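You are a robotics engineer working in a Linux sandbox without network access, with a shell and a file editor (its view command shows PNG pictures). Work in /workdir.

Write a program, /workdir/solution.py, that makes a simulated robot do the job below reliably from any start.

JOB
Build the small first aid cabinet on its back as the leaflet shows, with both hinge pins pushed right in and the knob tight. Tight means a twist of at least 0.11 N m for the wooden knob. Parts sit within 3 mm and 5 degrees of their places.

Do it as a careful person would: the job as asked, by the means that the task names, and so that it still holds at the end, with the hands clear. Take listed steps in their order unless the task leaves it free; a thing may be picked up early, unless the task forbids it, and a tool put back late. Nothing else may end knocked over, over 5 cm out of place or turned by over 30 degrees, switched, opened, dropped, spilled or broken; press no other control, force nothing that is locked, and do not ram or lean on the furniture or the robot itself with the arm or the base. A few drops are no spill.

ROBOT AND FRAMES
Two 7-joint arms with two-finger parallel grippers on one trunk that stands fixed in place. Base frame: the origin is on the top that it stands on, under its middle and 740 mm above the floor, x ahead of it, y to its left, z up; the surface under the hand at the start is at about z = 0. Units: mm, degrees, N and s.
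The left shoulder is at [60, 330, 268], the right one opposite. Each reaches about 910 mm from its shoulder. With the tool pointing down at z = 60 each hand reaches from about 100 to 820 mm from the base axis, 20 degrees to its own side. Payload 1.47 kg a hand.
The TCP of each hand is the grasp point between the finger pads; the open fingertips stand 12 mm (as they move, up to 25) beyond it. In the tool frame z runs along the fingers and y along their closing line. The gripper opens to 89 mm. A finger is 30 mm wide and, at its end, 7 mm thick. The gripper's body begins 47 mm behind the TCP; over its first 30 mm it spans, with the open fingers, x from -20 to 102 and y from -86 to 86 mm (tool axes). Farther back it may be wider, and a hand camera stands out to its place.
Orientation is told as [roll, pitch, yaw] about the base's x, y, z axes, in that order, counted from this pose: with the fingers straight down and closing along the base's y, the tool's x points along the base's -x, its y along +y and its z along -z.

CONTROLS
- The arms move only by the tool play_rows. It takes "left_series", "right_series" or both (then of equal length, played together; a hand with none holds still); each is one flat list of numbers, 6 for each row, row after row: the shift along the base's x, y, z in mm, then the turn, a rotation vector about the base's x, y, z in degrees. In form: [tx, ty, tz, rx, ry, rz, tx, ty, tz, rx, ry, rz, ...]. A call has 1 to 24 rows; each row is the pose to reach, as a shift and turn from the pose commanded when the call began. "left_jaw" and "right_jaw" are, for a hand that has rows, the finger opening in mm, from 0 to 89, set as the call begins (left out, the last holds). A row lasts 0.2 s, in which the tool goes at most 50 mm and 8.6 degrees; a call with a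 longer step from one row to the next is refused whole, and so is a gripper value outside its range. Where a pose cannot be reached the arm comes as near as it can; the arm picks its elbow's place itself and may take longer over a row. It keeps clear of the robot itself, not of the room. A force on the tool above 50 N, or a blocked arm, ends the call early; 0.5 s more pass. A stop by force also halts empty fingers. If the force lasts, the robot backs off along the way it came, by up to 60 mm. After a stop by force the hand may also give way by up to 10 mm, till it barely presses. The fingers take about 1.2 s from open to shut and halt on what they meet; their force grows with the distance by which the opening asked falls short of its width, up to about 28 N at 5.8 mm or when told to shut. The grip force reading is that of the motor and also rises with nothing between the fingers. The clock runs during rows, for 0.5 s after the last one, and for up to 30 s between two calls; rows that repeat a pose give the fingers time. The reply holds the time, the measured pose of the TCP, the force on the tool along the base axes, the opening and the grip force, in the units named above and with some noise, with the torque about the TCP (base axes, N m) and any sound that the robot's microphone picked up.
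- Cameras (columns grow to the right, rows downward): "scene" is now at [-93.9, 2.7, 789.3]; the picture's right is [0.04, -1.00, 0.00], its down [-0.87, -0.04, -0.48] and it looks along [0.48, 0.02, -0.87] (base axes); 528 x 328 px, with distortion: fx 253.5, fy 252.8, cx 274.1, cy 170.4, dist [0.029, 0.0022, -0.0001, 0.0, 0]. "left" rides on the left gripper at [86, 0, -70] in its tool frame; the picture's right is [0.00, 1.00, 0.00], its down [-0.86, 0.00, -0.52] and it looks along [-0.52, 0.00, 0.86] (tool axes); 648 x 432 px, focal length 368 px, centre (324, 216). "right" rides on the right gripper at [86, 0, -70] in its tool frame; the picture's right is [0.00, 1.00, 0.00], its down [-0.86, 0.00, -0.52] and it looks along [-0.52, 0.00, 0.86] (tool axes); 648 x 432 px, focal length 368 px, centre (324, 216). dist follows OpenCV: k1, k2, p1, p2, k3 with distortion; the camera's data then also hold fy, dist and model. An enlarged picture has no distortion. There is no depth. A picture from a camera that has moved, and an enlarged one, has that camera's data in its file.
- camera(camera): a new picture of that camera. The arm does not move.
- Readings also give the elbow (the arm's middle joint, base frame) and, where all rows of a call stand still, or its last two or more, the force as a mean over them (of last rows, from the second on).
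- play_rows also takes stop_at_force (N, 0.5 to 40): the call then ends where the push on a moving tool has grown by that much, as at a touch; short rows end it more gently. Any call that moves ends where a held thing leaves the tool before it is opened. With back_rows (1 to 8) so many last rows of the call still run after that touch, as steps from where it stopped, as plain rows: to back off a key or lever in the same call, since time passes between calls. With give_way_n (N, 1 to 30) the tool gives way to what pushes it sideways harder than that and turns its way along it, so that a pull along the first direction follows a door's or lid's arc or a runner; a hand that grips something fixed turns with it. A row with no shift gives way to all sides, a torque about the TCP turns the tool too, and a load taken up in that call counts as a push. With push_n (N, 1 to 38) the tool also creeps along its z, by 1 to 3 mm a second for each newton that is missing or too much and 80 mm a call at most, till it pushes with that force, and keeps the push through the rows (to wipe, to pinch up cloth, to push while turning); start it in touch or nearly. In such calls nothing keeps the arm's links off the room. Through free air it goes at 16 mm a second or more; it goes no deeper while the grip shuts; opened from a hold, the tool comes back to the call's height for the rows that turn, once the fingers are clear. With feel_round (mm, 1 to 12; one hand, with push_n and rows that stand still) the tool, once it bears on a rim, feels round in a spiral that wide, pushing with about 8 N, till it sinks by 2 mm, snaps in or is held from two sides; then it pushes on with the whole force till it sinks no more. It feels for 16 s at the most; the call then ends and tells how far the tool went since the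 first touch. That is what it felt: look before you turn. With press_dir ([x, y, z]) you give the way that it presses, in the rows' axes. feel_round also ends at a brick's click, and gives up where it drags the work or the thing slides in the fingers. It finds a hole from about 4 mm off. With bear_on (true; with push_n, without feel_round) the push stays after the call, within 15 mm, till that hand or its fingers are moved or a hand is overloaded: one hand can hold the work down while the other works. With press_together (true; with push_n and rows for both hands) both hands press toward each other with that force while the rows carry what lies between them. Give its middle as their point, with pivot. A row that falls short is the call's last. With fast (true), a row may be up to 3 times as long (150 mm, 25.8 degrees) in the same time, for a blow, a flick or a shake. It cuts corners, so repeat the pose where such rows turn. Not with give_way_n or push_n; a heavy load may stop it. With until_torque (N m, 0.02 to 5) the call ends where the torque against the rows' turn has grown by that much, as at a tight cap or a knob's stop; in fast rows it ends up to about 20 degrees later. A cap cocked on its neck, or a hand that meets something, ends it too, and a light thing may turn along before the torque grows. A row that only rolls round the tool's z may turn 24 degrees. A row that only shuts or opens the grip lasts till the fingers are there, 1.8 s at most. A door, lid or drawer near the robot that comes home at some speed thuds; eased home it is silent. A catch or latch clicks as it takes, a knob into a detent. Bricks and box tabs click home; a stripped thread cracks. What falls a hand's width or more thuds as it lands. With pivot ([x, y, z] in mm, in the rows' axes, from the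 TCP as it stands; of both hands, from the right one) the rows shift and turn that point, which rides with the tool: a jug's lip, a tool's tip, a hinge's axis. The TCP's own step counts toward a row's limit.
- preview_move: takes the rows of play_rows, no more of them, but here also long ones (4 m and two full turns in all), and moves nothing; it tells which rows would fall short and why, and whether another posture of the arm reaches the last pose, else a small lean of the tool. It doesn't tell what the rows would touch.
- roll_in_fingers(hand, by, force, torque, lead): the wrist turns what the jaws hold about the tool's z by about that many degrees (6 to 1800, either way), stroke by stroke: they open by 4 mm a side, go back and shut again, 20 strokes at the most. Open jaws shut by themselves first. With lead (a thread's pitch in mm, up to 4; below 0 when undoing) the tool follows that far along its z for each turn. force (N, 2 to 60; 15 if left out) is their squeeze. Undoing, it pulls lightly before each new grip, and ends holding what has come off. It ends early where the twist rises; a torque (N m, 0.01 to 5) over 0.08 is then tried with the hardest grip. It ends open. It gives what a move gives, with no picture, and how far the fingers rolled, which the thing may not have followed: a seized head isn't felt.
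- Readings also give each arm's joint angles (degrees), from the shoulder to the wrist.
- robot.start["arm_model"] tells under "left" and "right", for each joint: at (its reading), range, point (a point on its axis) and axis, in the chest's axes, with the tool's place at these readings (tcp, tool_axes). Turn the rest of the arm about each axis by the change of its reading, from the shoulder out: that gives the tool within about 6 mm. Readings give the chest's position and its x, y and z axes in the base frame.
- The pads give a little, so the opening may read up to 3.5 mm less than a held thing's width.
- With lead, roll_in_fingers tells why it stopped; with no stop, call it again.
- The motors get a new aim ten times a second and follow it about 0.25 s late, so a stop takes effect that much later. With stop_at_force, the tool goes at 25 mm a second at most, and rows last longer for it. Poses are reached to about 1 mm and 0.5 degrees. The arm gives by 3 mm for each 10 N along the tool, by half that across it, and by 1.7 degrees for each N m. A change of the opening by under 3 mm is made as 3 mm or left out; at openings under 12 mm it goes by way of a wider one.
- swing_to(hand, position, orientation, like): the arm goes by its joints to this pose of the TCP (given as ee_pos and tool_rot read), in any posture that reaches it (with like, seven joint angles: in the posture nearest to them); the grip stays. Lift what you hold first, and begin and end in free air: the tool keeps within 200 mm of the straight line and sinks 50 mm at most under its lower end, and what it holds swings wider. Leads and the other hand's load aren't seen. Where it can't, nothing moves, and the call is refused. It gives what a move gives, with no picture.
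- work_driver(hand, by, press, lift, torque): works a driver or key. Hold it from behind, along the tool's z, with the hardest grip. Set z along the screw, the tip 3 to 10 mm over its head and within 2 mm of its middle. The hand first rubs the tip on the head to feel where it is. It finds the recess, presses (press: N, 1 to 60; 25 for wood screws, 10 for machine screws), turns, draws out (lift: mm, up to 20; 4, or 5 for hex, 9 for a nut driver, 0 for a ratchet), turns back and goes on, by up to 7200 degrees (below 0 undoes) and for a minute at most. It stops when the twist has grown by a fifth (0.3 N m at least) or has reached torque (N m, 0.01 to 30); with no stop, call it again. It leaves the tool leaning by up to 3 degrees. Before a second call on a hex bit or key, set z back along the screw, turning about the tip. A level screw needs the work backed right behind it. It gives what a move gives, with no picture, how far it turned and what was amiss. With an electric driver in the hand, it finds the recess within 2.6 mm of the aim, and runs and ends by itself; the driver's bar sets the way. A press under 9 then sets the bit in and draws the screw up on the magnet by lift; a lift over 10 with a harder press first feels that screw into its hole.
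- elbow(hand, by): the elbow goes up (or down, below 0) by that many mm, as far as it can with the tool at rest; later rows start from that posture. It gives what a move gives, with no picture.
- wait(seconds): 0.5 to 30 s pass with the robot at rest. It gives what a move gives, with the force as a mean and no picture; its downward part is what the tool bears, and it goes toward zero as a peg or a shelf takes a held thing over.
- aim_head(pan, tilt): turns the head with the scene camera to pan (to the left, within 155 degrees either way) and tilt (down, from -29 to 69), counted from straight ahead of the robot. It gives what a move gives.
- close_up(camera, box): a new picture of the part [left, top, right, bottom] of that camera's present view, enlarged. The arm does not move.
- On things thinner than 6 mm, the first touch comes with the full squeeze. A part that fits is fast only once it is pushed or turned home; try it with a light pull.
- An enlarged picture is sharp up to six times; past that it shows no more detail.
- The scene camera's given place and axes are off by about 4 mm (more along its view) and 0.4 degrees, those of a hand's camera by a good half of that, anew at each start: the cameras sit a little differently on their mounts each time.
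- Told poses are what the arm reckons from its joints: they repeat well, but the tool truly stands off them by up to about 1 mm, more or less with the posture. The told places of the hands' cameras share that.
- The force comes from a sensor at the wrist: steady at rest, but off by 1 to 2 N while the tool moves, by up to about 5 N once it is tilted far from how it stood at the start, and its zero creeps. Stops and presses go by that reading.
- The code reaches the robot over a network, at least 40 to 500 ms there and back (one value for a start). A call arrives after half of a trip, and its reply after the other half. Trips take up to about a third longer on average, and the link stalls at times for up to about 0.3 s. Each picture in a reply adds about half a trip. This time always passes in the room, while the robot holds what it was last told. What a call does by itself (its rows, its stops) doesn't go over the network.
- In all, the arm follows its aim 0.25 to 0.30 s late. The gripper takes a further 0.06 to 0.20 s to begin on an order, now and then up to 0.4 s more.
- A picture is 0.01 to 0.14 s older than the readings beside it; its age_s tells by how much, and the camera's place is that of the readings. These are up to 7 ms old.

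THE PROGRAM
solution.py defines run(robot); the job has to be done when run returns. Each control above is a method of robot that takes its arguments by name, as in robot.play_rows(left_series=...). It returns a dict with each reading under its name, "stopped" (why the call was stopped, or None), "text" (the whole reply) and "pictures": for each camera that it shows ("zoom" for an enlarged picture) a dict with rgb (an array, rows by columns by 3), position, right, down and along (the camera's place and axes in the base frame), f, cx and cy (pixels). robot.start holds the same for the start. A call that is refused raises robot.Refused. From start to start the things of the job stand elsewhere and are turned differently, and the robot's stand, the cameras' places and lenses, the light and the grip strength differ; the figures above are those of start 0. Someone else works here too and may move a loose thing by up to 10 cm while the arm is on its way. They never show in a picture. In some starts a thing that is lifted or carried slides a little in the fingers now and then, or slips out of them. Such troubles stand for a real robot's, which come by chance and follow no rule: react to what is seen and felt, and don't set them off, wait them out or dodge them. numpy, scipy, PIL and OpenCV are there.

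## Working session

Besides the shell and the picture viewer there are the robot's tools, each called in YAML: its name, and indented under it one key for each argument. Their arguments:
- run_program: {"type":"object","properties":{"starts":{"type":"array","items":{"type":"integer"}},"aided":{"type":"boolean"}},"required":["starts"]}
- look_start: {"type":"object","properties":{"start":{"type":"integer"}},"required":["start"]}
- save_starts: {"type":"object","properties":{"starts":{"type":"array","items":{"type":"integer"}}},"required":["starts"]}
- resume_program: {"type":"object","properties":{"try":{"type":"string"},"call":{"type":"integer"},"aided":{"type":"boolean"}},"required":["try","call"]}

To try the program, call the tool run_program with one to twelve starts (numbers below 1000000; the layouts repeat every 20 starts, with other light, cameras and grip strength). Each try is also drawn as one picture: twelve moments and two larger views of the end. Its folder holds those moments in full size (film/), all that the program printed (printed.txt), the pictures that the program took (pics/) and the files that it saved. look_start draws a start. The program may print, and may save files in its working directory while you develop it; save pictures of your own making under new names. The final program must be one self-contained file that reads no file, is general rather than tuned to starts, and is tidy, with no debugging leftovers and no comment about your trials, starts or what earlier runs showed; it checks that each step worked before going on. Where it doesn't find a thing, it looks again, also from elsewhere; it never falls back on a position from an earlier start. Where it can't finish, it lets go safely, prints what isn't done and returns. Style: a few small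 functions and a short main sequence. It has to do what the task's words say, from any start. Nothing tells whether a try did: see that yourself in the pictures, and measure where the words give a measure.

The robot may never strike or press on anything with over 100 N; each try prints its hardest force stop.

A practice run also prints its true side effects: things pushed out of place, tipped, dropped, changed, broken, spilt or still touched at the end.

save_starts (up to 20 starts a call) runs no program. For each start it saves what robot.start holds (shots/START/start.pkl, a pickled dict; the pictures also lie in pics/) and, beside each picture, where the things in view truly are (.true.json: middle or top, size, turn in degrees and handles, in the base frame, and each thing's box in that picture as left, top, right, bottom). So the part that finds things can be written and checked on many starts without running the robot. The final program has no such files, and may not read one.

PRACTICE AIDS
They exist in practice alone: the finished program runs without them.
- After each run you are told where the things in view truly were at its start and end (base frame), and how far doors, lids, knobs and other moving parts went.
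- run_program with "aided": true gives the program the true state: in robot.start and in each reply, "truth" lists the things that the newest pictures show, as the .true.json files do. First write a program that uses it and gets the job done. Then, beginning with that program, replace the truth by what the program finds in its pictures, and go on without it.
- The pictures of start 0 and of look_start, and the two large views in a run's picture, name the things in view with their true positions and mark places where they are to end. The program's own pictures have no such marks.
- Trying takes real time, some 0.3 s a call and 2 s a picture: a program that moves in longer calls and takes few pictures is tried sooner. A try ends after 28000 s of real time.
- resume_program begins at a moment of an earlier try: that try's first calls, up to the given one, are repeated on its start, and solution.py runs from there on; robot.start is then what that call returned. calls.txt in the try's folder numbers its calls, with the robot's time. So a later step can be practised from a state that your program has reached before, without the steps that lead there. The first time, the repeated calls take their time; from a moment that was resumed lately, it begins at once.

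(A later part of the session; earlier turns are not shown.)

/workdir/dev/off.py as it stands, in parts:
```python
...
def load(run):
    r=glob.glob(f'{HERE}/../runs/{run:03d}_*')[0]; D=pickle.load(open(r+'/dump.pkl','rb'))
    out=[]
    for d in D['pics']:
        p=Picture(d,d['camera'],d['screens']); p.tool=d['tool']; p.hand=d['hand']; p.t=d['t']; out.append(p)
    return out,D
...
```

run_program:
  starts: [210,211,212,213,214,215,216,217,218,219]

```text
start 210: the program ran to its end; ended at 1514 s after 791 calls; force stops 0; side effects: none; picture: runs/058_start210/film.png
truly, at the start (base frame, mm): cabinet back panel middle [385.0, 20.0, 6.0], turned -90.0 degrees; hinge side middle [365.0, 252.0, 47.0], turned 180.0 degrees; plain side middle [365.0, 201.0, 41.0], turned 180.0 degrees; end board middle [366.0, 421.0, 46.0], turned -90.0 degrees; grooved shelf middle [365.0, 333.0, 42.0], turned -90.0 degrees; end board middle [365.0, 377.0, 46.0], turned -90.0 degrees; grooved shelf middle [365.0, 289.0, 42.0], turned -90.0 degrees; divider middle [355.0, -451.0, 30.0], turned -28.0 degrees; guard rail middle [191.0, 158.0, 6.0], turned -6.0 degrees; guard rail middle [156.0, -40.0, 6.0], turned 22.0 degrees; guard rail middle [224.0, -36.0, 6.0], turned -4.0 degrees; glazed cabinet door middle [360.0, -238.0, 30.0], turned 180.0 degrees; hinge pin middle [231.0, -386.0, 13.0], turned -118.0 degrees; hinge pin middle [271.0, -407.0, 13.0], turned -118.0 degrees; wooden knob middle [577.0, -288.0, 15.0], turned -128.0 degrees; leaflet middle [622.0, 19.0, 133.0], turned -90.0 degrees
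truly, at the end (base frame, mm): cabinet back panel middle [385.0, 20.0, 6.0], turned -90.0 degrees; hinge side middle [295.0, 20.0, 46.0], turned -90.0 degrees; plain side middle [468.0, 21.0, 40.0], turned 90.0 degrees; end board middle [385.0, -106.0, 45.0], turned -90.0 degrees; grooved shelf middle [385.0, -22.0, 41.0], turned 90.0 degrees; end board middle [386.0, 146.0, 45.0], turned -90.0 degrees; grooved shelf middle [385.0, 63.0, 41.0], turned -90.0 degrees; divider middle [385.0, 21.0, 37.0], turned 90.0 degrees; guard rail middle [386.0, 36.0, 72.0], turned 90.0 degrees; guard rail middle [386.0, 120.0, 72.0], turned -90.0 degrees; guard rail middle [386.0, -47.0, 72.0], turned -90.0 degrees; glazed cabinet door middle [379.0, 20.0, 90.0], turned -90.0 degrees; wooden knob middle [456.0, 20.0, 105.0], turned -36.0 degrees; red knob middle [305.0, 565.0, 16.0], turned -90.0 degrees; pin block middle [307.0, -426.0, 8.0], turned -118.0 degrees; short glazing bead middle [415.0, 560.0, 9.0], turned -90.0 degrees

start 211: the program ran to its end; ended at 1711 s after 1050 calls; force stops 0; side effects: none; picture: runs/058_start211/film.png
truly, at the start (base frame, mm): cabinet back panel middle [386.0, -49.0, 6.0], turned -95.0 degrees; hinge side middle [337.0, 201.0, 47.0], turned -167.0 degrees; plain side middle [348.0, 152.0, 41.0], turned -167.0 degrees; end board middle [300.0, 367.0, 46.0], turned -77.0 degrees; grooved shelf middle [319.0, 281.0, 42.0], turned -77.0 degrees; end board middle [310.0, 324.0, 46.0], turned -77.0 degrees; grooved shelf middle [329.0, 238.0, 42.0], turned -77.0 degrees; divider middle [241.0, -483.0, 30.0], turned 12.0 degrees; guard rail middle [191.0, 9.0, 6.0], turned 19.0 degrees; guard rail middle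 [162.0, -207.0, 6.0], turned -18.0 degrees; guard rail middle [250.0, -52.0, 6.0], turned 1.0 degrees; glazed cabinet door middle [366.0, -327.0, 30.0], turned 178.0 degrees; wooden knob middle [365.0, -497.0, 15.0], turned -84.0 degrees; door rest middle [366.0, -334.0, 9.0], turned -2.0 degrees; leaflet middle [629.0, -80.0, 133.0], turned -90.0 degrees; board stand middle [324.0, 259.0, 15.0], turned -77.0 degrees
truly, at the end (base frame, mm): cabinet back panel middle [385.0, -51.0, 6.0], turned -94.0 degrees; hinge side middle [296.0, -45.0, 46.0], turned -94.0 degrees; plain side middle [468.0, -56.0, 40.0], turned 86.0 degrees; end board middle [377.0, -176.0, 45.0], turned -94.0 degrees; grooved shelf middle [382.0, -92.0, 41.0], turned 86.0 degrees; end board middle [395.0, 75.0, 45.0], turned -94.0 degrees; grooved shelf middle [389.0, -9.0, 41.0], turned -94.0 degrees; divider middle [386.0, -50.0, 37.0], turned 86.0 degrees; guard rail middle [386.0, -35.0, 72.0], turned 86.0 degrees; guard rail middle [392.0, 49.0, 72.0], turned -94.0 degrees; guard rail middle [380.0, -118.0, 72.0], turned -94.0 degrees; glazed cabinet door middle [378.0, -51.0, 90.0], turned -94.0 degrees; wooden knob middle [443.0, -215.0, 15.0], turned 8.0 degrees; red knob middle [305.0, 465.0, 16.0], turned -90.0 degrees; long glazing bead middle [380.0, 550.0, 9.0], turned 0.0 degrees; first aid sign middle [230.0, 540.0, 6.0], turned 180.0 degrees
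Stopped: the knob lies on its side. Not done: knob.

start 212: the program ran to its end; ended at 3371 s after 2100 calls; force stops 0; side effects: none; picture: runs/058_start212/film.png
truly, at the start (base frame, mm): cabinet back panel middle [387.0, 22.0, 6.0], turned -87.0 degrees; hinge side middle [336.0, 304.0, 47.0], turned 170.0 degrees; plain side middle [327.0, 254.0, 41.0], turned 170.0 degrees; end board middle [366.0, 471.0, 46.0], turned -100.0 degrees; grooved shelf middle [350.0, 384.0, 42.0], turned -100.0 degrees; end board middle [358.0, 427.0, 46.0], turned -100.0 degrees; grooved shelf middle [343.0, 341.0, 42.0], turned -100.0 degrees; divider middle [344.0, -404.0, 30.0], turned 14.0 degrees; guard rail middle [165.0, 119.0, 6.0], turned -30.0 degrees; guard rail middle [197.0, -58.0, 6.0], turned 0.0 degrees; guard rail middle [239.0, 47.0, 6.0], turned -4.0 degrees; glazed cabinet door middle [360.0, -238.0, 30.0], turned 180.0 degrees; hinge pin middle [208.0, -438.0, 13.0], turned -76.0 degrees; hinge pin middle [252.0, -427.0, 13.0], turned -76.0 degrees; wooden knob middle [443.0, -435.0, 15.0], turned -120.0 degrees; board stand middle [347.0, 362.0, 15.0], turned -100.0 degrees
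truly, at the end (base frame, mm): cabinet back panel middle [386.0, 22.0, 6.0], turned -87.0 degrees; hinge side middle [297.0, 18.0, 46.0], turned -87.0 degrees; plain side middle [470.0, 26.0, 40.0], turned 93.0 degrees; end board middle [393.0, -104.0, 45.0], turned -87.0 degrees; grooved shelf middle [384.0, 64.0, 41.0], turned -87.0 degrees; end board middle [380.0, 148.0, 45.0], turned -87.0 degrees; grooved shelf middle [383.0, 178.0, 27.0], turned -84.0 degrees; divider middle [344.0, -404.0, 30.0], turned 14.0 degrees; guard rail middle [165.0, 119.0, 6.0], turned -30.0 degrees; guard rail middle [197.0, -58.0, 6.0], turned 0.0 degrees; guard rail middle [239.0, 47.0, 6.0], turned -4.0 degrees; glazed cabinet door middle [360.0, -238.0, 30.0], turned 180.0 degrees; hinge pin middle [208.0, -438.0, 13.0], turned -76.0 degrees; hinge pin middle [252.0, -427.0, 13.0], turned -76.0 degrees; wooden knob middle [443.0, -435.0, 15.0], turned -120.0 degrees; red knob middle [305.0, 565.0, 16.0], turned -90.0 degrees
Stopped: no shelf is to be seen. Not done: shelf, divider, rail, rail, rail, door, hinge pin, hinge pin, knob.

start 213: the program ran to its end; ended at 1796 s after 803 calls; force stops 0; side effects: none; picture: runs/058_start213/film.png
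truly, at the start (base frame, mm): cabinet back panel middle [405.0, -68.0, 6.0], turned -97.0 degrees; hinge side middle [303.0, 206.0, 47.0], turned 164.0 degrees; plain side middle [289.0, 158.0, 41.0], turned 164.0 degrees; end board middle [351.0, 369.0, 46.0], turned -106.0 degrees; grooved shelf middle [326.0, 284.0, 42.0], turned -106.0 degrees; end board middle [339.0, 327.0, 46.0], turned -106.0 degrees; grooved shelf middle [314.0, 242.0, 42.0], turned -106.0 degrees; divider middle [347.0, -571.0, 30.0], turned -35.0 degrees; guard rail middle [130.0, -51.0, 6.0], turned -18.0 degrees; guard rail middle [196.0, -195.0, 6.0], turned -2.0 degrees; guard rail middle [223.0, 0.0, 6.0], turned -13.0 degrees; glazed cabinet door middle [374.0, -338.0, 30.0], turned 179.0 degrees; wooden knob middle [546.0, -500.0, 15.0], turned -105.0 degrees; door rest middle [374.0, -344.0, 9.0], turned -1.0 degrees; leaflet middle [629.0, -80.0, 133.0], turned -90.0 degrees; board stand middle [320.0, 263.0, 15.0], turned -106.0 degrees
truly, at the end (base frame, mm): cabinet back panel middle [405.0, -66.0, 6.0], turned -97.0 degrees; hinge side middle [315.0, -55.0, 46.0], turned -98.0 degrees; plain side middle [487.0, -77.0, 40.0], turned 83.0 degrees; end board middle [389.0, -191.0, 45.0], turned -97.0 degrees; grooved shelf middle [399.0, -108.0, 41.0], turned 83.0 degrees; end board middle [421.0, 59.0, 45.0], turned -97.0 degrees; grooved shelf middle [410.0, -24.0, 41.0], turned -97.0 degrees; divider middle [404.0, -66.0, 37.0], turned 82.0 degrees; guard rail middle [418.0, 33.0, 72.0], turned -97.0 degrees; guard rail middle [407.0, -50.0, 72.0], turned -97.0 degrees; guard rail middle [396.0, -133.0, 72.0], turned -97.0 degrees; glazed cabinet door middle [397.0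, -66.0, 90.0], turned -97.0 degrees; wooden knob middle [474.0, -76.0, 105.0], turned -13.0 degrees; red knob middle [305.0, 465.0, 16.0], turned -90.0 degrees; pin block middle [302.0, -540.0, 8.0], turned -124.0 degrees; long glazing bead middle [380.0, 550.0, 9.0], turned 0.0 degrees

start 214: the program ran to its end; ended at 1639 s after 829 calls; force stops 0; side effects: none; picture: runs/058_start214/film.png
truly, at the start (base frame, mm): cabinet back panel middle [367.0, 15.0, 6.0], turned -89.0 degrees; hinge side middle [379.0, 295.0, 47.0], turned 173.0 degrees; plain side middle [373.0, 245.0, 41.0], turned 173.0 degrees; end board middle [398.0, 463.0, 46.0], turned -97.0 degrees; grooved shelf middle [388.0, 376.0, 42.0], turned -97.0 degrees; end board middle [393.0, 420.0, 46.0], turned -97.0 degrees; grooved shelf middle [383.0, 332.0, 42.0], turned -97.0 degrees; divider middle [313.0, -399.0, 30.0], turned 4.0 degrees; guard rail middle [179.0, 126.0, 6.0], turned 13.0 degrees; guard rail middle [158.0, -70.0, 6.0], turned 16.0 degrees; guard rail middle [230.0, 29.0, 6.0], turned -4.0 degrees; glazed cabinet door middle [360.0, -238.0, 30.0], turned 180.0 degrees; hinge pin middle [218.0, -406.0, 13.0], turned -86.0 degrees; wooden knob middle [539.0, -319.0, 15.0], turned -88.0 degrees; board stand middle [385.0, 354.0, 15.0], turned -97.0 degrees; leaflet middle [630.0, 2.0, 133.0], turned -89.0 degrees
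truly, at the end (base frame, mm): cabinet back panel middle [367.0, 14.0, 6.0], turned -89.0 degrees; hinge side middle [277.0, 12.0, 46.0], turned -89.0 degrees; plain side middle [450.0, 16.0, 40.0], turned 91.0 degrees; end board middle [369.0, -112.0, 45.0], turned -89.0 degrees; grooved shelf middle [368.0, -28.0, 41.0], turned 91.0 degrees; end board middle [365.0, 140.0, 45.0], turned -89.0 degrees; grooved shelf middle [367.0, 56.0, 41.0], turned -89.0 degrees; divider middle [367.0, 14.0, 37.0], turned 91.0 degrees; guard rail middle [367.0, 30.0, 72.0], turned 91.0 degrees; guard rail middle [365.0, 114.0, 72.0], turned -89.0 degrees; guard rail middle [368.0, -54.0, 72.0], turned 91.0 degrees; glazed cabinet door middle [360.0, 12.0, 90.0], turned -89.0 degrees; wooden knob middle [438.0, 14.0, 105.0], turned 10.0 degrees; red knob middle [305.0, 565.0, 16.0], turned -90.0 degrees; pin block middle [258.0, -403.0, 8.0], turned -86.0 degrees; short glazing bead middle [415.0, 560.0, 9.0], turned -90.0 degrees

start 215: the program ran to its end; ended at 1801 s after 907 calls; force stops 0; side effects: none; picture: runs/058_start215/film.png
truly, at the start (base frame, mm): cabinet back panel middle [381.0, 24.0, 6.0], turned -92.0 degrees; hinge side middle [299.0, 302.0, 47.0], turned -166.0 degrees; plain side middle [311.0, 253.0, 41.0], turned -166.0 degrees; end board middle [259.0, 467.0, 46.0], turned -76.0 degrees; grooved shelf middle [280.0, 381.0, 42.0], turned -76.0 degrees; end board middle [270.0, 424.0, 46.0], turned -76.0 degrees; grooved shelf middle [290.0, 339.0, 42.0], turned -76.0 degrees; divider middle [318.0, -431.0, 30.0], turned -7.0 degrees; guard rail middle [178.0, 103.0, 6.0], turned 17.0 degrees; guard rail middle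 [150.0, -81.0, 6.0], turned -9.0 degrees; guard rail middle [242.0, 36.0, 6.0], turned 9.0 degrees; glazed cabinet door middle [360.0, -238.0, 30.0], turned 180.0 degrees; hinge pin middle [224.0, -419.0, 13.0], turned -97.0 degrees; wooden knob middle [538.0, -359.0, 15.0], turned -100.0 degrees; board stand middle [285.0, 360.0, 15.0], turned -76.0 degrees; door rest middle [360.0, -245.0, 9.0], turned 0.0 degrees
truly, at the end (base frame, mm): cabinet back panel middle [381.0, 23.0, 6.0], turned -91.0 degrees; hinge side middle [292.0, 25.0, 46.0], turned -92.0 degrees; plain side middle [465.0, 21.0, 40.0], turned 89.0 degrees; end board middle [378.0, -103.0, 45.0], turned -91.0 degrees; grooved shelf middle [380.0, -19.0, 41.0], turned 89.0 degrees; end board middle [385.0, 149.0, 45.0], turned -91.0 degrees; grooved shelf middle [383.0, 65.0, 41.0], turned -91.0 degrees; divider middle [381.0, 23.0, 37.0], turned 89.0 degrees; guard rail middle [382.0, 39.0, 72.0], turned 89.0 degrees; guard rail middle [385.0, 122.0, 72.0], turned -91.0 degrees; guard rail middle [380.0, -45.0, 72.0], turned 89.0 degrees; glazed cabinet door middle [374.0, 22.0, 90.0], turned -91.0 degrees; wooden knob middle [452.0, 20.0, 105.0], turned 178.0 degrees; red knob middle [305.0, 565.0, 16.0], turned -90.0 degrees; pin block middle [263.0, -424.0, 8.0], turned -98.0 degrees; short glazing bead middle [415.0, 560.0, 9.0], turned -90.0 degrees

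start 216: the program ran to its end; ended at 1701 s after 878 calls; force stops 0; side effects: none; picture: runs/058_start216/film.png
truly, at the start (base frame, mm): cabinet back panel middle [392.0, 34.0, 6.0], turned -96.0 degrees; hinge side middle [334.0, 290.0, 47.0], turned -174.0 degrees; plain side middle [339.0, 240.0, 41.0], turned -174.0 degrees; end board middle [317.0, 459.0, 46.0], turned -84.0 degrees; grooved shelf middle [326.0, 371.0, 42.0], turned -84.0 degrees; end board middle [321.0, 415.0, 46.0], turned -84.0 degrees; grooved shelf middle [330.0, 327.0, 42.0], turned -84.0 degrees; divider middle [323.0, -438.0, 30.0], turned 0.0 degrees; guard rail middle [132.0, 8.0, 6.0], turned -15.0 degrees; guard rail middle [193.0, -103.0, 6.0], turned 5.0 degrees; guard rail middle [240.0, 72.0, 6.0], turned 4.0 degrees; glazed cabinet door middle [373.0, -250.0, 30.0], turned 180.0 degrees; hinge pin middle [228.0, -438.0, 13.0], turned -90.0 degrees; wooden knob middle [432.0, -385.0, 15.0], turned -77.0 degrees; leaflet middle [629.0, 20.0, 133.0], turned -90.0 degrees; door rest middle [373.0, -257.0, 9.0], turned 0.0 degrees
truly, at the end (base frame, mm): cabinet back panel middle [392.0, 35.0, 6.0], turned -96.0 degrees; hinge side middle [302.0, 45.0, 46.0], turned -96.0 degrees; plain side middle [475.0, 26.0, 40.0], turned 84.0 degrees; end board middle [378.0, -90.0, 45.0], turned -96.0 degrees; grooved shelf middle [387.0, -6.0, 41.0], turned 84.0 degrees; end board middle [405.0, 161.0, 45.0], turned -96.0 degrees; grooved shelf middle [396.0, 77.0, 41.0], turned -96.0 degrees; divider middle [392.0, 36.0, 37.0], turned 84.0 degrees; guard rail middle [403.0, 134.0, 72.0], turned 84.0 degrees; guard rail middle [393.0, 51.0,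 72.0], turned -96.0 degrees; guard rail middle [384.0, -32.0, 72.0], turned 84.0 degrees; glazed cabinet door middle [384.0, 36.0, 90.0], turned -96.0 degrees; hinge pin middle [282.0, -82.0, 84.0], turned -95.0 degrees; hinge pin middle [309.0, 173.0, 84.0], turned 82.0 degrees; wooden knob middle [462.0, 28.0, 105.0], turned -164.0 degrees; red knob middle [305.0, 565.0, 16.0], turned -90.0 degrees

start 217: the program ran to its end; ended at 1891 s after 1078 calls; force stops 0; side effects: none; picture: runs/058_start217/film.png
truly, at the start (base frame, mm): cabinet back panel middle [385.0, -55.0, 6.0], turned -93.0 degrees; hinge side middle [273.0, 192.0, 47.0], turned 170.0 degrees; plain side middle [264.0, 142.0, 41.0], turned 170.0 degrees; end board middle [302.0, 358.0, 46.0], turned -100.0 degrees; grooved shelf middle [287.0, 272.0, 42.0], turned -100.0 degrees; end board middle [295.0, 315.0, 46.0], turned -100.0 degrees; grooved shelf middle [280.0, 228.0, 42.0], turned -100.0 degrees; divider middle [261.0, -555.0, 30.0], turned -35.0 degrees; guard rail middle [141.0, -16.0, 6.0], turned -15.0 degrees; guard rail middle [174.0, -205.0, 6.0], turned -9.0 degrees; guard rail middle [218.0, -15.0, 6.0], turned 7.0 degrees; glazed cabinet door middle [366.0, -323.0, 30.0], turned -179.0 degrees; wooden knob middle [514.0, -501.0, 15.0], turned -74.0 degrees; leaflet middle [624.0, -84.0, 133.0], turned -89.0 degrees; door rest middle [366.0, -329.0, 9.0], turned 1.0 degrees; board stand middle [283.0, 250.0, 15.0], turned -100.0 degrees
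truly, at the end (base frame, mm): cabinet back panel middle [387.0, -57.0, 6.0], turned -93.0 degrees; hinge side middle [298.0, -53.0, 46.0], turned -93.0 degrees; plain side middle [471.0, -61.0, 40.0], turned 87.0 degrees; end board middle [381.0, -183.0, 45.0], turned -93.0 degrees; grooved shelf middle [386.0, -99.0, 41.0], turned 87.0 degrees; end board middle [394.0, 69.0, 45.0], turned -93.0 degrees; grooved shelf middle [390.0, -15.0, 41.0], turned -93.0 degrees; divider middle [388.0, -57.0, 37.0], turned 87.0 degrees; guard rail middle [393.0, 43.0, 72.0], turned -92.0 degrees; guard rail middle [389.0, -41.0, 72.0], turned -93.0 degrees; guard rail middle [385.0, -125.0, 72.0], turned -93.0 degrees; glazed cabinet door middle [381.0, -57.0, 90.0], turned -93.0 degrees; hinge pin middle [298.0, 75.0, 84.0], turned 87.0 degrees; hinge pin middle [285.0, -180.0, 84.0], turned -93.0 degrees; wooden knob middle [430.0, -276.0, 15.0], turned 101.0 degrees; red knob middle [305.0, 465.0, 16.0], turned -90.0 degrees
Stopped: the fingers missed the knob. Not done: knob.

start 218: the program ran to its end; ended at 1908 s after 951 calls; force stops 0; side effects: none; picture: runs/058_start218/film.png
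truly, at the start (base frame, mm): cabinet back panel middle [379.0, 20.0, 6.0], turned -94.0 degrees; hinge side middle [379.0, 281.0, 47.0], turned 163.0 degrees; plain side middle [364.0, 233.0, 41.0], turned 163.0 degrees; end board middle [430.0, 443.0, 46.0], turned -107.0 degrees; grooved shelf middle [404.0, 359.0, 42.0], turned -107.0 degrees; end board middle [417.0, 401.0, 46.0], turned -107.0 degrees; grooved shelf middle [391.0, 317.0, 42.0], turned -107.0 degrees; divider middle [321.0, -445.0, 30.0], turned -20.0 degrees; guard rail middle [162.0, 142.0, 6.0], turned 19.0 degrees; guard rail middle [170.0, -32.0, 6.0], turned 21.0 degrees; guard rail middle [245.0, 36.0, 6.0], turned 0.0 degrees; glazed cabinet door middle [360.0, -238.0, 30.0], turned 180.0 degrees; hinge pin middle [190.0, -396.0, 13.0], turned -110.0 degrees; hinge pin middle [232.0, -412.0, 13.0], turned -110.0 degrees; wooden knob middle [503.0, -406.0, 15.0], turned -52.0 degrees; board stand middle [397.0, 338.0, 15.0], turned -107.0 degrees
truly, at the end (base frame, mm): cabinet back panel middle [379.0, 20.0, 6.0], turned -94.0 degrees; hinge side middle [289.0, 26.0, 46.0], turned -94.0 degrees; plain side middle [462.0, 14.0, 40.0], turned 86.0 degrees; end board middle [370.0, -106.0, 45.0], turned -94.0 degrees; grooved shelf middle [376.0, -22.0, 41.0], turned 86.0 degrees; end board middle [388.0, 146.0, 45.0], turned -94.0 degrees; grooved shelf middle [382.0, 62.0, 41.0], turned -94.0 degrees; divider middle [379.0, 21.0, 37.0], turned 86.0 degrees; guard rail middle [386.0, 119.0, 72.0], turned 86.0 degrees; guard rail middle [380.0, 36.0, 72.0], turned -94.0 degrees; guard rail middle [374.0, -48.0, 72.0], turned 86.0 degrees; glazed cabinet door middle [371.0, 20.0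, 90.0], turned -94.0 degrees; hinge pin middle [273.0, -101.0, 84.0], turned -94.0 degrees; wooden knob middle [449.0, 15.0, 105.0], turned -141.0 degrees; red knob middle [305.0, 565.0, 16.0], turned -90.0 degrees; pin block middle [269.0, -425.0, 8.0], turned -110.0 degrees

start 219: the program ran to its end; ended at 1843 s after 915 calls; force stops 0; side effects: none; picture: runs/058_start219/film.png
truly, at the start (base frame, mm): cabinet back panel middle [316.0, -19.0, 6.0], turned -90.0 degrees; hinge side middle [258.0, 239.0, 47.0], turned -172.0 degrees; plain side middle [265.0, 188.0, 41.0], turned -172.0 degrees; end board middle [234.0, 406.0, 46.0], turned -82.0 degrees; grooved shelf middle [246.0, 319.0, 42.0], turned -82.0 degrees; end board middle [240.0, 363.0, 46.0], turned -82.0 degrees; grooved shelf middle [253.0, 275.0, 42.0], turned -82.0 degrees; divider middle [320.0, -449.0, 30.0], turned -5.0 degrees; guard rail middle [99.0, 63.0, 6.0], turned 5.0 degrees; guard rail middle [126.0, -178.0, 6.0], turned 3.0 degrees; guard rail middle [170.0, -52.0, 6.0], turned 9.0 degrees; glazed cabinet door middle [313.0, -276.0, 30.0], turned 179.0 degrees; hinge pin middle [225.0, -440.0, 13.0], turned -95.0 degrees; wooden knob middle [497.0, -360.0, 15.0], turned -109.0 degrees; leaflet middle [579.0, -30.0, 133.0], turned -90.0 degrees; door rest middle [312.0, -283.0, 9.0], turned -1.0 degrees
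truly, at the end (base frame, mm): cabinet back panel middle [316.0, -20.0, 6.0], turned -89.0 degrees; hinge side middle [226.0, -21.0, 46.0], turned -89.0 degrees; plain side middle [399.0, -18.0, 40.0], turned 91.0 degrees; end board middle [318.0, -145.0, 45.0], turned -89.0 degrees; grooved shelf middle [317.0, -62.0, 41.0], turned 91.0 degrees; end board middle [314.0, 107.0, 45.0], turned -89.0 degrees; grooved shelf middle [315.0, 23.0, 41.0], turned -89.0 degrees; divider middle [316.0, -20.0, 37.0], turned 91.0 degrees; guard rail middle [315.0, 80.0, 72.0], turned 91.0 degrees; guard rail middle [316.0, -3.0, 72.0], turned -89.0 degrees; guard rail middle [317.0, -87.0, 72.0], turned -89.0 degrees; glazed cabinet door middle [308.0, -21.0, 90.0], turned -89.0 degrees; wooden knob middle [386.0, -19.0, 105.0], turned -9.0 degrees; red knob middle [255.0, 515.0, 16.0], turned -90.0 degrees; short glazing bead middle [365.0, 510.0, 9.0], turned -90.0 degrees; pin block middle [266.0, -444.0, 8.0], turned -95.0 degrees
```

```bash
cd /workdir/runs/058_start211; ls pics | tail -50 | tr '\n' ' '; grep -c . calls.txt; cat ../../dev/lg; cat ../../dev/v.py; grep -n "camera" calls.txt | tail -45 | cut -c1-120
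```

```text
833_right.json 833_right.png 835_right.json 835_right.png 837_right.json 837_right.png 843_right.json 843_right.png 853_right.json 853_right.png 858_right.json 858_right.png 864_right.json 864_right.png 886_right.json 886_right.png 892_right.json 892_right.png 896_right.json 896_right.png 905_right.json 905_right.png 913_right.json 913_right.png 918_right.json 918_right.png 922_right.json 922_right.png 930_right.json 930_right.png 936_right.json 936_right.png 940_right.json 940_right.png 944_right.json 944_right.png 950_right.json 950_right.png 962_right.json 962_right.png 968_right.json 968_right.png 972_right.json 972_right.png 978_right.json 978_right.png 990_right.json 990_right.png 997_right.json 997_right.png 1050
#!/bin/bash
# lg run start t0 t1 [pattern]
awk -v a=$3 -v b=$4 '$1>=a && $1<=b' /workdir/runs/$(printf %03d $1)_start$2/log.txt | sed 's/  */ /g; s/\[ /[/g; s/ \]/]/g; s/stopped in row \([0-9]*\) ([a-z]* hand): the force on the tool changed/STOP\1/; s/{.stop_at_force.: \([0-9.]*\)}/touch=\1/' | grep -E "${5:-.}" | cut -c1-${W:-210}
from rv import *
# v.py run:start:n ... [k]
ims=[]; k=float(os.environ.get('K',1))
for a in sys.argv[1:]:
    run,s,n=a.split(':'); P,D=loadr(int(run),s); n=int(n); p=P[n]
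    im=Image.fromarray(p.rgb.astype(np.uint8)).resize((int(648*k),int(432*k)),Image.BICUBIC)
    if not os.environ.get('RAW'):
      for f in D['fits']:
        if f['n']==n: im=overlay(p,shape_of(D,f),f['T'],f['screens'],k=k,im=im)
    ImageDraw.Draw(im).text((5,5),a,fill='yellow'); ims.append(im)
mont(ims,int(os.environ.get('C',3)))
762:762 1255.1 s camera
764:764 1256.6 s camera
766:766 1258.2 s camera
773:773 1268.0 s camera
775:775 1269.6 s camera
777:777 1271.2 s camera
783:783 1278.4 s camera
793:793 1294.5 s camera
798:798 1300.3 s camera
804:804 1308.7 s camera
825:825 1351.5 s camera
831:831 1360.2 s camera
835:835 1364.7 s camera
844:844 1383.8 s camera
851:851 1394.2 s camera
856:856 1400.0 s camera
860:860 1403.5 s camera
868:868 1413.8 s camera
874:874 1423.6 s camera
878:878 1428.2 s camera
882:882 1437.9 s camera
888:888 1451.6 s camera
899:899 1473.9 s camera
905:905 1483.3 s camera
909:909 1486.7 s camera
915:915 1499.8 s camera
927:927 1522.9 s camera
934:934 1534.1 s camera
939:939 1538.5 s camera
948:948 1551.0 s camera
954:954 1560.3 s camera
960:960 1568.8 s camera
972:972 1591.3 s camera
978:978 1599.8 s camera
984:984 1608.3 s camera
996:996 1630.8 s camera
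1004:1004 1644.6 s camera
1010:1010 1651.2 s camera
1015:1015 1655.9 s camera
1019:1019 1659.5 s camera
1023:1023 1663.4 s camera
1031:1031 1674.3 s camera
1038:1038 1687.1 s camera
1042:1042 1691.5 s camera
1046:1046 1699.3 s camera
```

View /workdir/runs/058_start211/film.png

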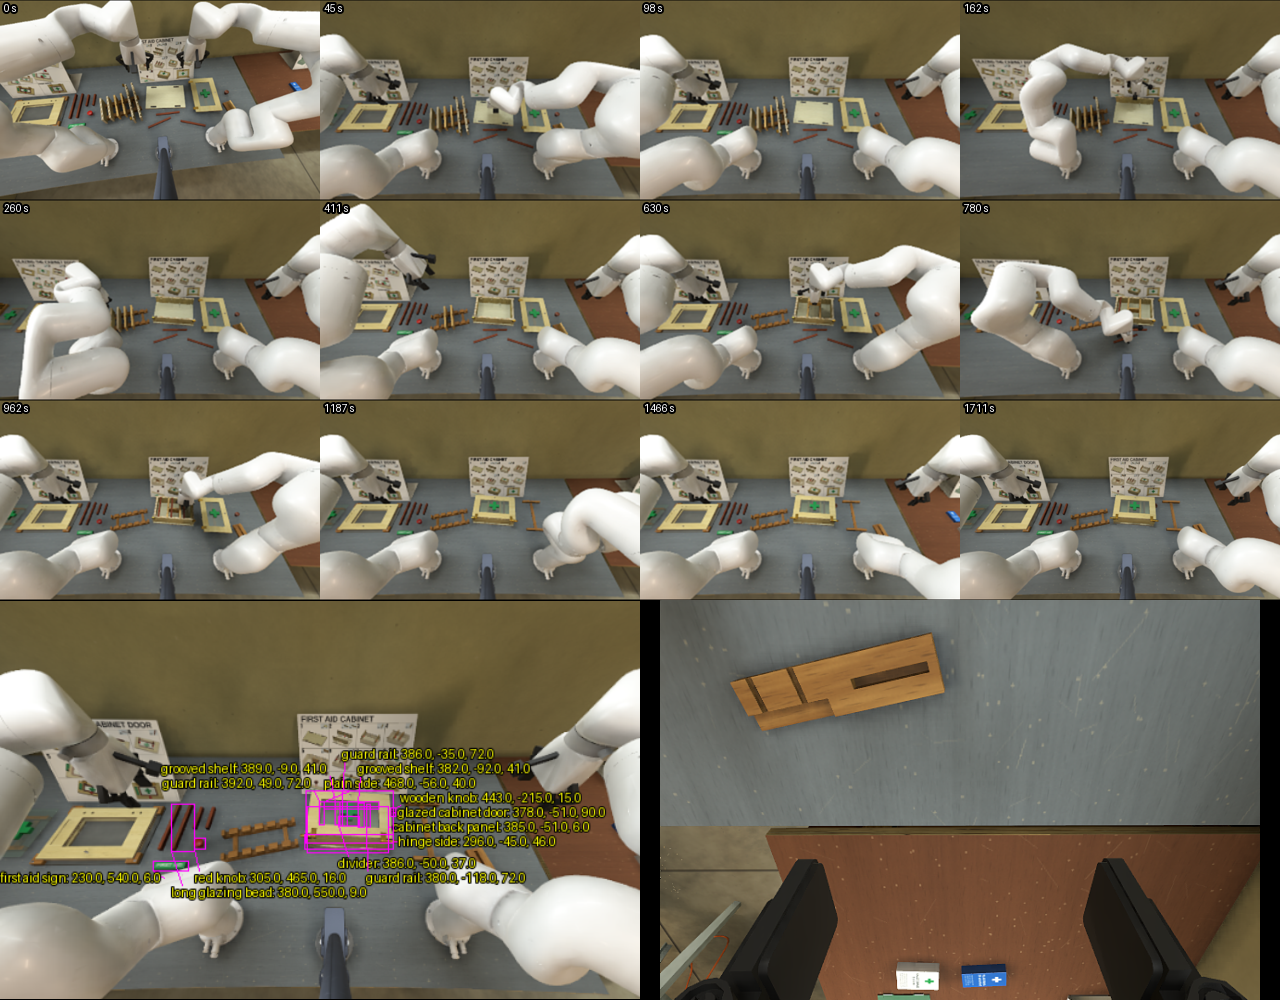

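```bash
cd /workdir/runs/058_start211; sed -n '715,850p' calls.txt | cut -c1-170; ls pics/*.png | tail -55 | xargs -n1 basename | tr '\n' ' '
```

```text
715 1164.9 s elbow
716 1166.1 s play_rows
717 1167.5 s play_rows
718 1167.6 s preview_move
719 1169.0 s play_rows
720 1170.2 s play_rows
721 1170.3 s camera
722 1171.1 s preview_move
723 1173.1 s play_rows
724 1178.1 s play_rows
725 1179.3 s play_rows
726 1180.5 s elbow
727 1182.1 s play_rows
728 1182.1 s camera
729 1183.4 s play_rows
730 1186.6 s play_rows
731 1188.0 s play_rows
732 1189.9 s play_rows
733 1196.0 s play_rows
734 1202.0 s play_rows
735 1204.7 s play_rows
736 1205.7 s elbow
737 1209.6 s play_rows
738 1210.8 s elbow
739 1216.8 s play_rows
740 1218.3 s play_rows
741 1219.3 s elbow
742 1224.5 s play_rows
743 1227.1 s play_rows
744 1233.2 s play_rows
745 1238.5 s play_rows
746 1239.3 s play_rows
747 1240.9 s play_rows
748 1241.0 s camera
749 1243.1 s play_rows
750 1245.9 s play_rows
751 1247.3 s play_rows
752 1247.3 s camera
753 1248.8 s play_rows
754 1248.9 s camera
755 1250.4 s play_rows
756 1250.4 s camera
757 1251.9 s play_rows
758 1252.0 s camera
759 1253.5 s play_rows
760 1253.5 s camera
761 1255.0 s play_rows
762 1255.1 s camera
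763 1256.6 s play_rows
764 1256.6 s camera
765 1258.1 s play_rows
766 1258.2 s camera
767 1259.5 s play_rows
768 1261.1 s play_rows
769 1262.3 s play_rows
770 1263.5 s play_rows
771 1266.6 s play_rows
772 1268.0 s play_rows
773 1268.0 s camera
774 1269.5 s play_rows
775 1269.6 s camera
776 1271.1 s play_rows
777 1271.2 s camera
778 1272.5 s play_rows
779 1273.7 s play_rows
780 1275.3 s play_rows
781 1276.9 s play_rows
782 1278.3 s play_rows
783 1278.4 s camera
784 1279.3 s play_rows
785 1283.9 s play_rows
786 1285.3 s elbow
787 1287.3 s play_rows
788 1288.5 s swing_to
789 1289.7 s play_rows
790 1289.8 s preview_move
791 1292.4 s play_rows
792 1294.4 s play_rows
793 1294.5 s camera
794 1294.9 s preview_move
795 1298.1 s play_rows
796 1299.0 s elbow
797 1300.2 s play_rows
798 1300.3 s camera
799 1300.7 s preview_move
800 1302.3 s play_rows
801 1305.8 s play_rows
802 1307.1 s elbow
803 1308.7 s play_rows
804 1308.7 s camera
805 1310.0 s play_rows
806 1313.0 s play_rows
807 1314.4 s play_rows
808 1316.1 s play_rows
809 1322.2 s play_rows
810 1325.2 s play_rows
811 1326.1 s elbow
812 1330.7 s play_rows
813 1331.7 s elbow
814 1335.7 s play_rows
815 1336.7 s elbow
816 1337.5 s play_rows
817 1341.0 s play_rows
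818 1342.2 s play_rows
819 1343.5 s swing_to
820 1345.7 s play_rows
821 1345.7 s preview_move
822 1349.1 s play_rows
823 1350.2 s elbow
824 1351.4 s play_rows
825 1351.5 s camera
826 1355.4 s play_rows
827 1355.4 s preview_move
828 1356.7 s elbow
829 1358.9 s play_rows
830 1360.1 s play_rows
831 1360.2 s camera
832 1360.2 s preview_move
833 1363.5 s play_rows
834 1364.7 s play_rows
835 1364.7 s camera
836 1373.6 s play_rows
837 1374.7 s elbow
838 1375.9 s play_rows
839 1376.8 s play_rows
840 1376.8 s preview_move
841 1380.8 s play_rows
842 1381.7 s elbow
843 1383.7 s play_rows
844 1383.8 s camera
845 1387.8 s play_rows
846 1387.9 s preview_move
847 1388.8 s elbow
848 1392.0 s play_rows
849 1392.9 s elbow
850 1394.1 s play_rows
662_right.png 688_right.png 698_right.png 705_right.png 710_right.png 716_right.png 734_right.png 739_right.png 741_right.png 743_right.png 745_right.png 747_right.png 749_right.png 751_right.png 753_right.png 760_right.png 762_right.png 764_right.png 770_right.png 779_right.png 786_right.png 807_right.png 811_right.png 813_right.png 816_right.png 818_right.png 820_right.png 822_right.png 824_right.png 826_right.png 833_right.png 835_right.png 837_right.png 843_right.png 853_right.png 858_right.png 864_right.png 886_right.png 892_right.png 896_right.png 905_right.png 913_right.png 918_right.png 922_right.png 930_right.png 936_right.png 940_right.png 944_right.png 950_right.png 962_right.png 968_right.png 972_right.png 978_right.png 990_right.png 997_right.png 
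```

```bash
cd /workdir/dev; cat > u.py <<'E'
import sys,glob,os,json
from PIL import Image,ImageDraw
run,s=sys.argv[1:3]; d=f'/workdir/runs/{int(run):03d}_start{s}'
fs=sorted(glob.glob(d+'/pics/*.png'),key=lambda f:int(os.path.basename(f).split('_')[0]))
calls=[l.split() for l in open(d+'/calls.txt') if l.split()[3]=='camera']
print(len(fs),len(calls))
idx=eval('['+sys.argv[3]+']'); k=float(os.environ.get('K',0.66)); C=int(os.environ.get('C',3))
ims=[]
for i in idx:
    f=fs[i]; im=Image.open(f).convert('RGB').resize((int(648*k),int(432*k)))
    j=json.load(open(f[:-4]+'.json'))
    ImageDraw.Draw(im).text((5,5),f"{i} {os.path.basename(f)} call {calls[i-len(fs) if i>=0 else i][:2]} {[round(x) for x in j['position']]}",fill='yellow'); ims.append(im)
W,H=ims[0].size; M=Image.new('RGB',(W*C,H*((len(ims)+C-1)//C)))
for n,im in enumerate(ims): M.paste(im,(n%C*W,n//C*H))
M.save('/workdir/pics/a.png')
E
cat /workdir/runs/058_start211/pics/997_right.json; python3 u.py 58 211 "*range(-39,-27)"
```

```text
{"position": [479.9, -478.4, 323.1], "right": [1.0, 0.0007, -0.0003], "down": [0.0008, -0.9842, 0.1772], "along": [-0.0003, -0.1772, -0.9842], "f": 367.9, "cx": 324.0, "cy": 216.0, "age_s": 0.056}186 183
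```

View /workdir/pics/a.png

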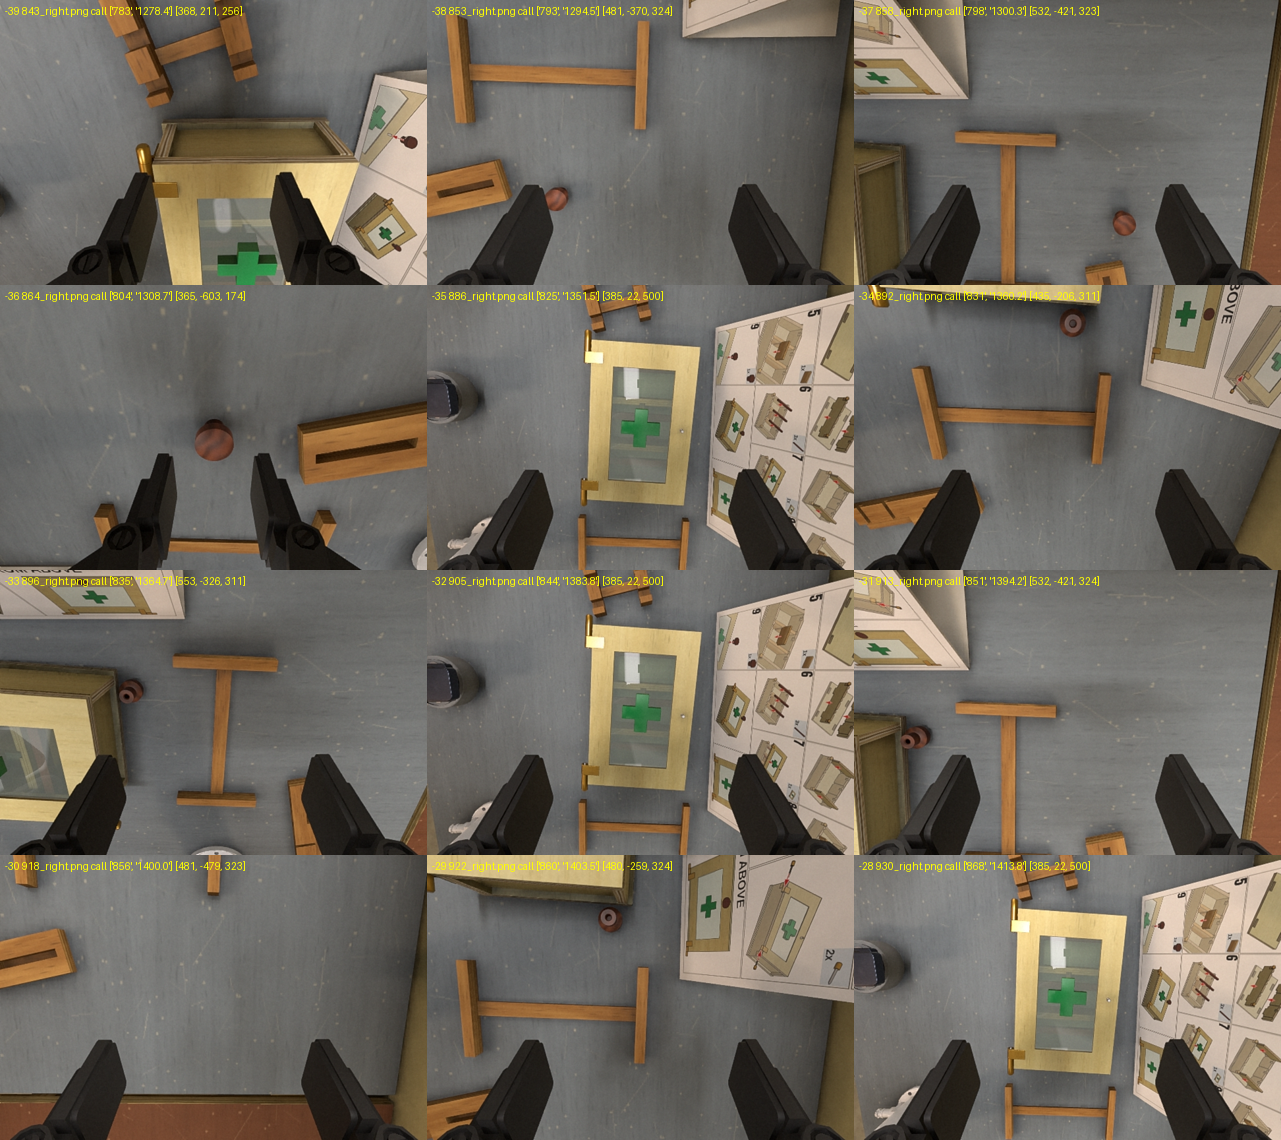

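```bash
cd /workdir/dev; grep -c . ../runs/058_start217/calls.txt; python3 u.py 58 217 "*range(-44,-32)"
```

```text
1078
182 179
```

View /workdir/pics/a.png

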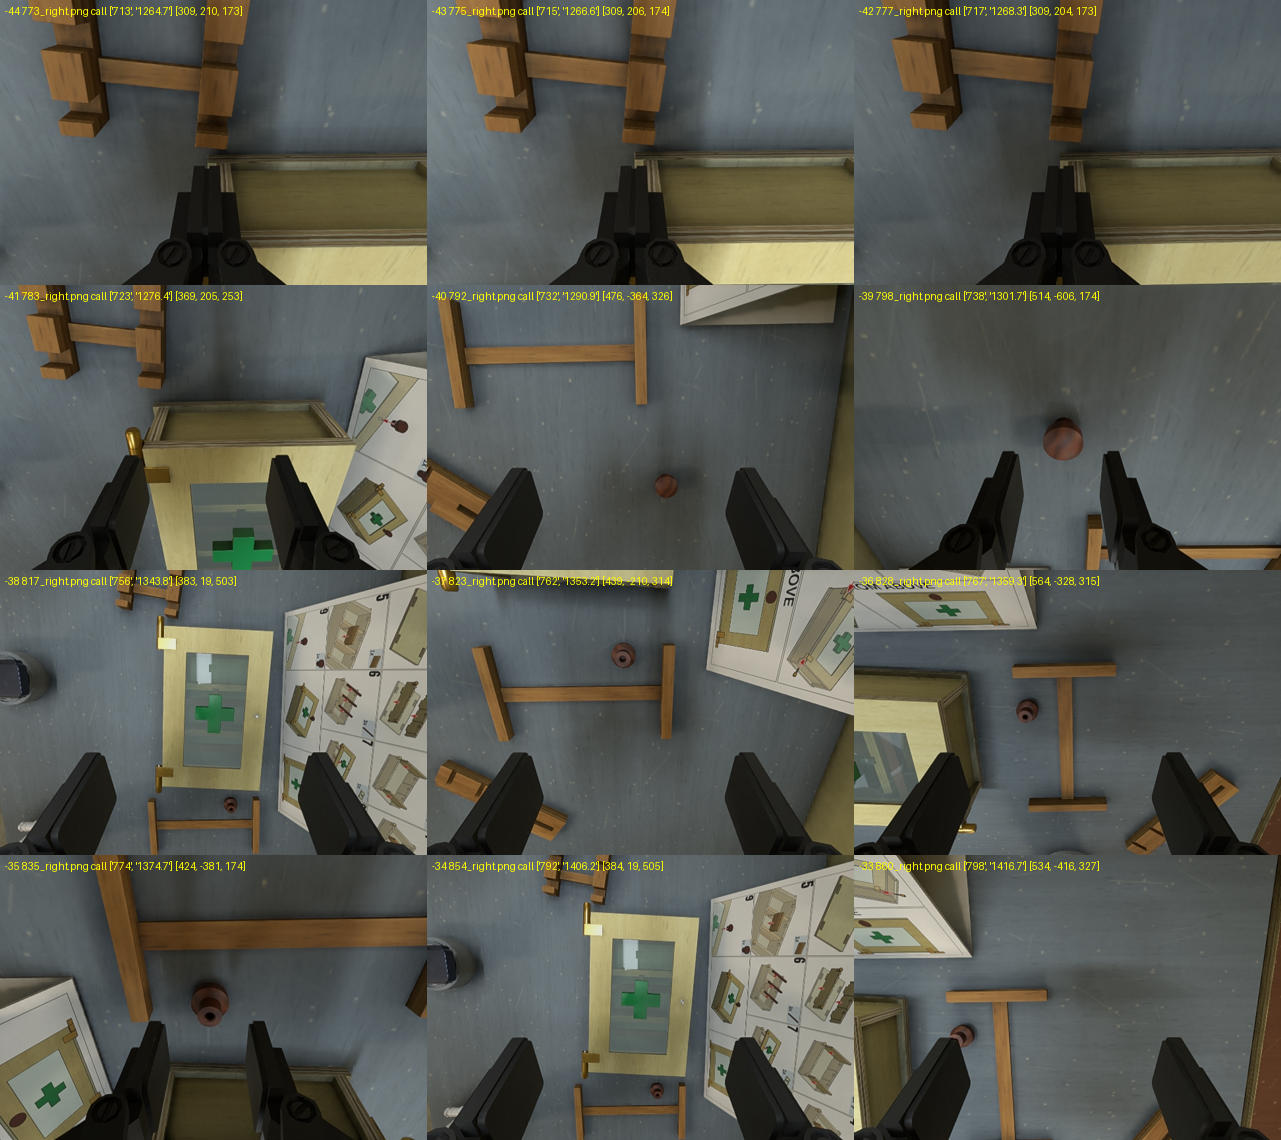

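```bash
cd /workdir/dev; sed -n '738,756p' ../runs/058_start217/calls.txt | tr '\n' ';'; python3 u.py 58 212 "*range(38,50)"
```

```text
738 1301.7 s camera;739 1303.2 s play_rows;740 1306.2 s play_rows;741 1307.7 s play_rows;742 1309.7 s play_rows;743 1315.8 s play_rows;744 1318.8 s play_rows;745 1323.5 s play_rows;746 1325.6 s play_rows;747 1326.5 s play_rows;748 1331.4 s play_rows;749 1332.9 s elbow;750 1334.2 s play_rows;751 1336.3 s play_rows;752 1336.5 s preview_move;753 1340.6 s play_rows;754 1341.6 s elbow;755 1343.7 s play_rows;756 1343.8 s camera;407 404
```

View /workdir/pics/a.png

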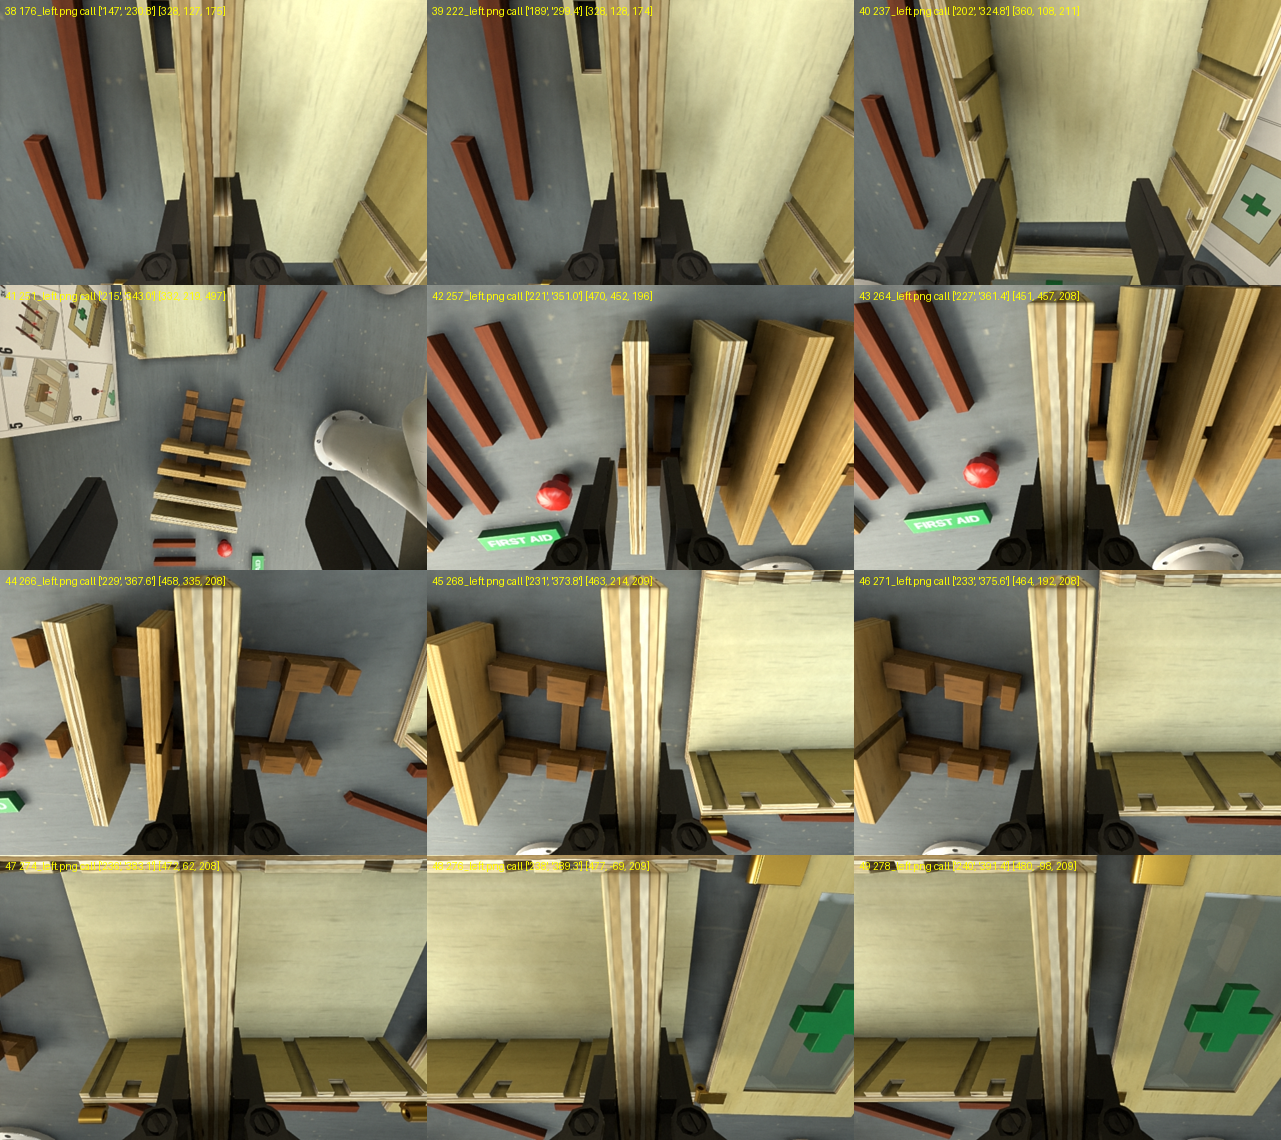

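```bash
cd /workdir/dev; K=0.5 C=4 python3 u.py 58 212 "*range(68,88)"
```

```text
407 404
```

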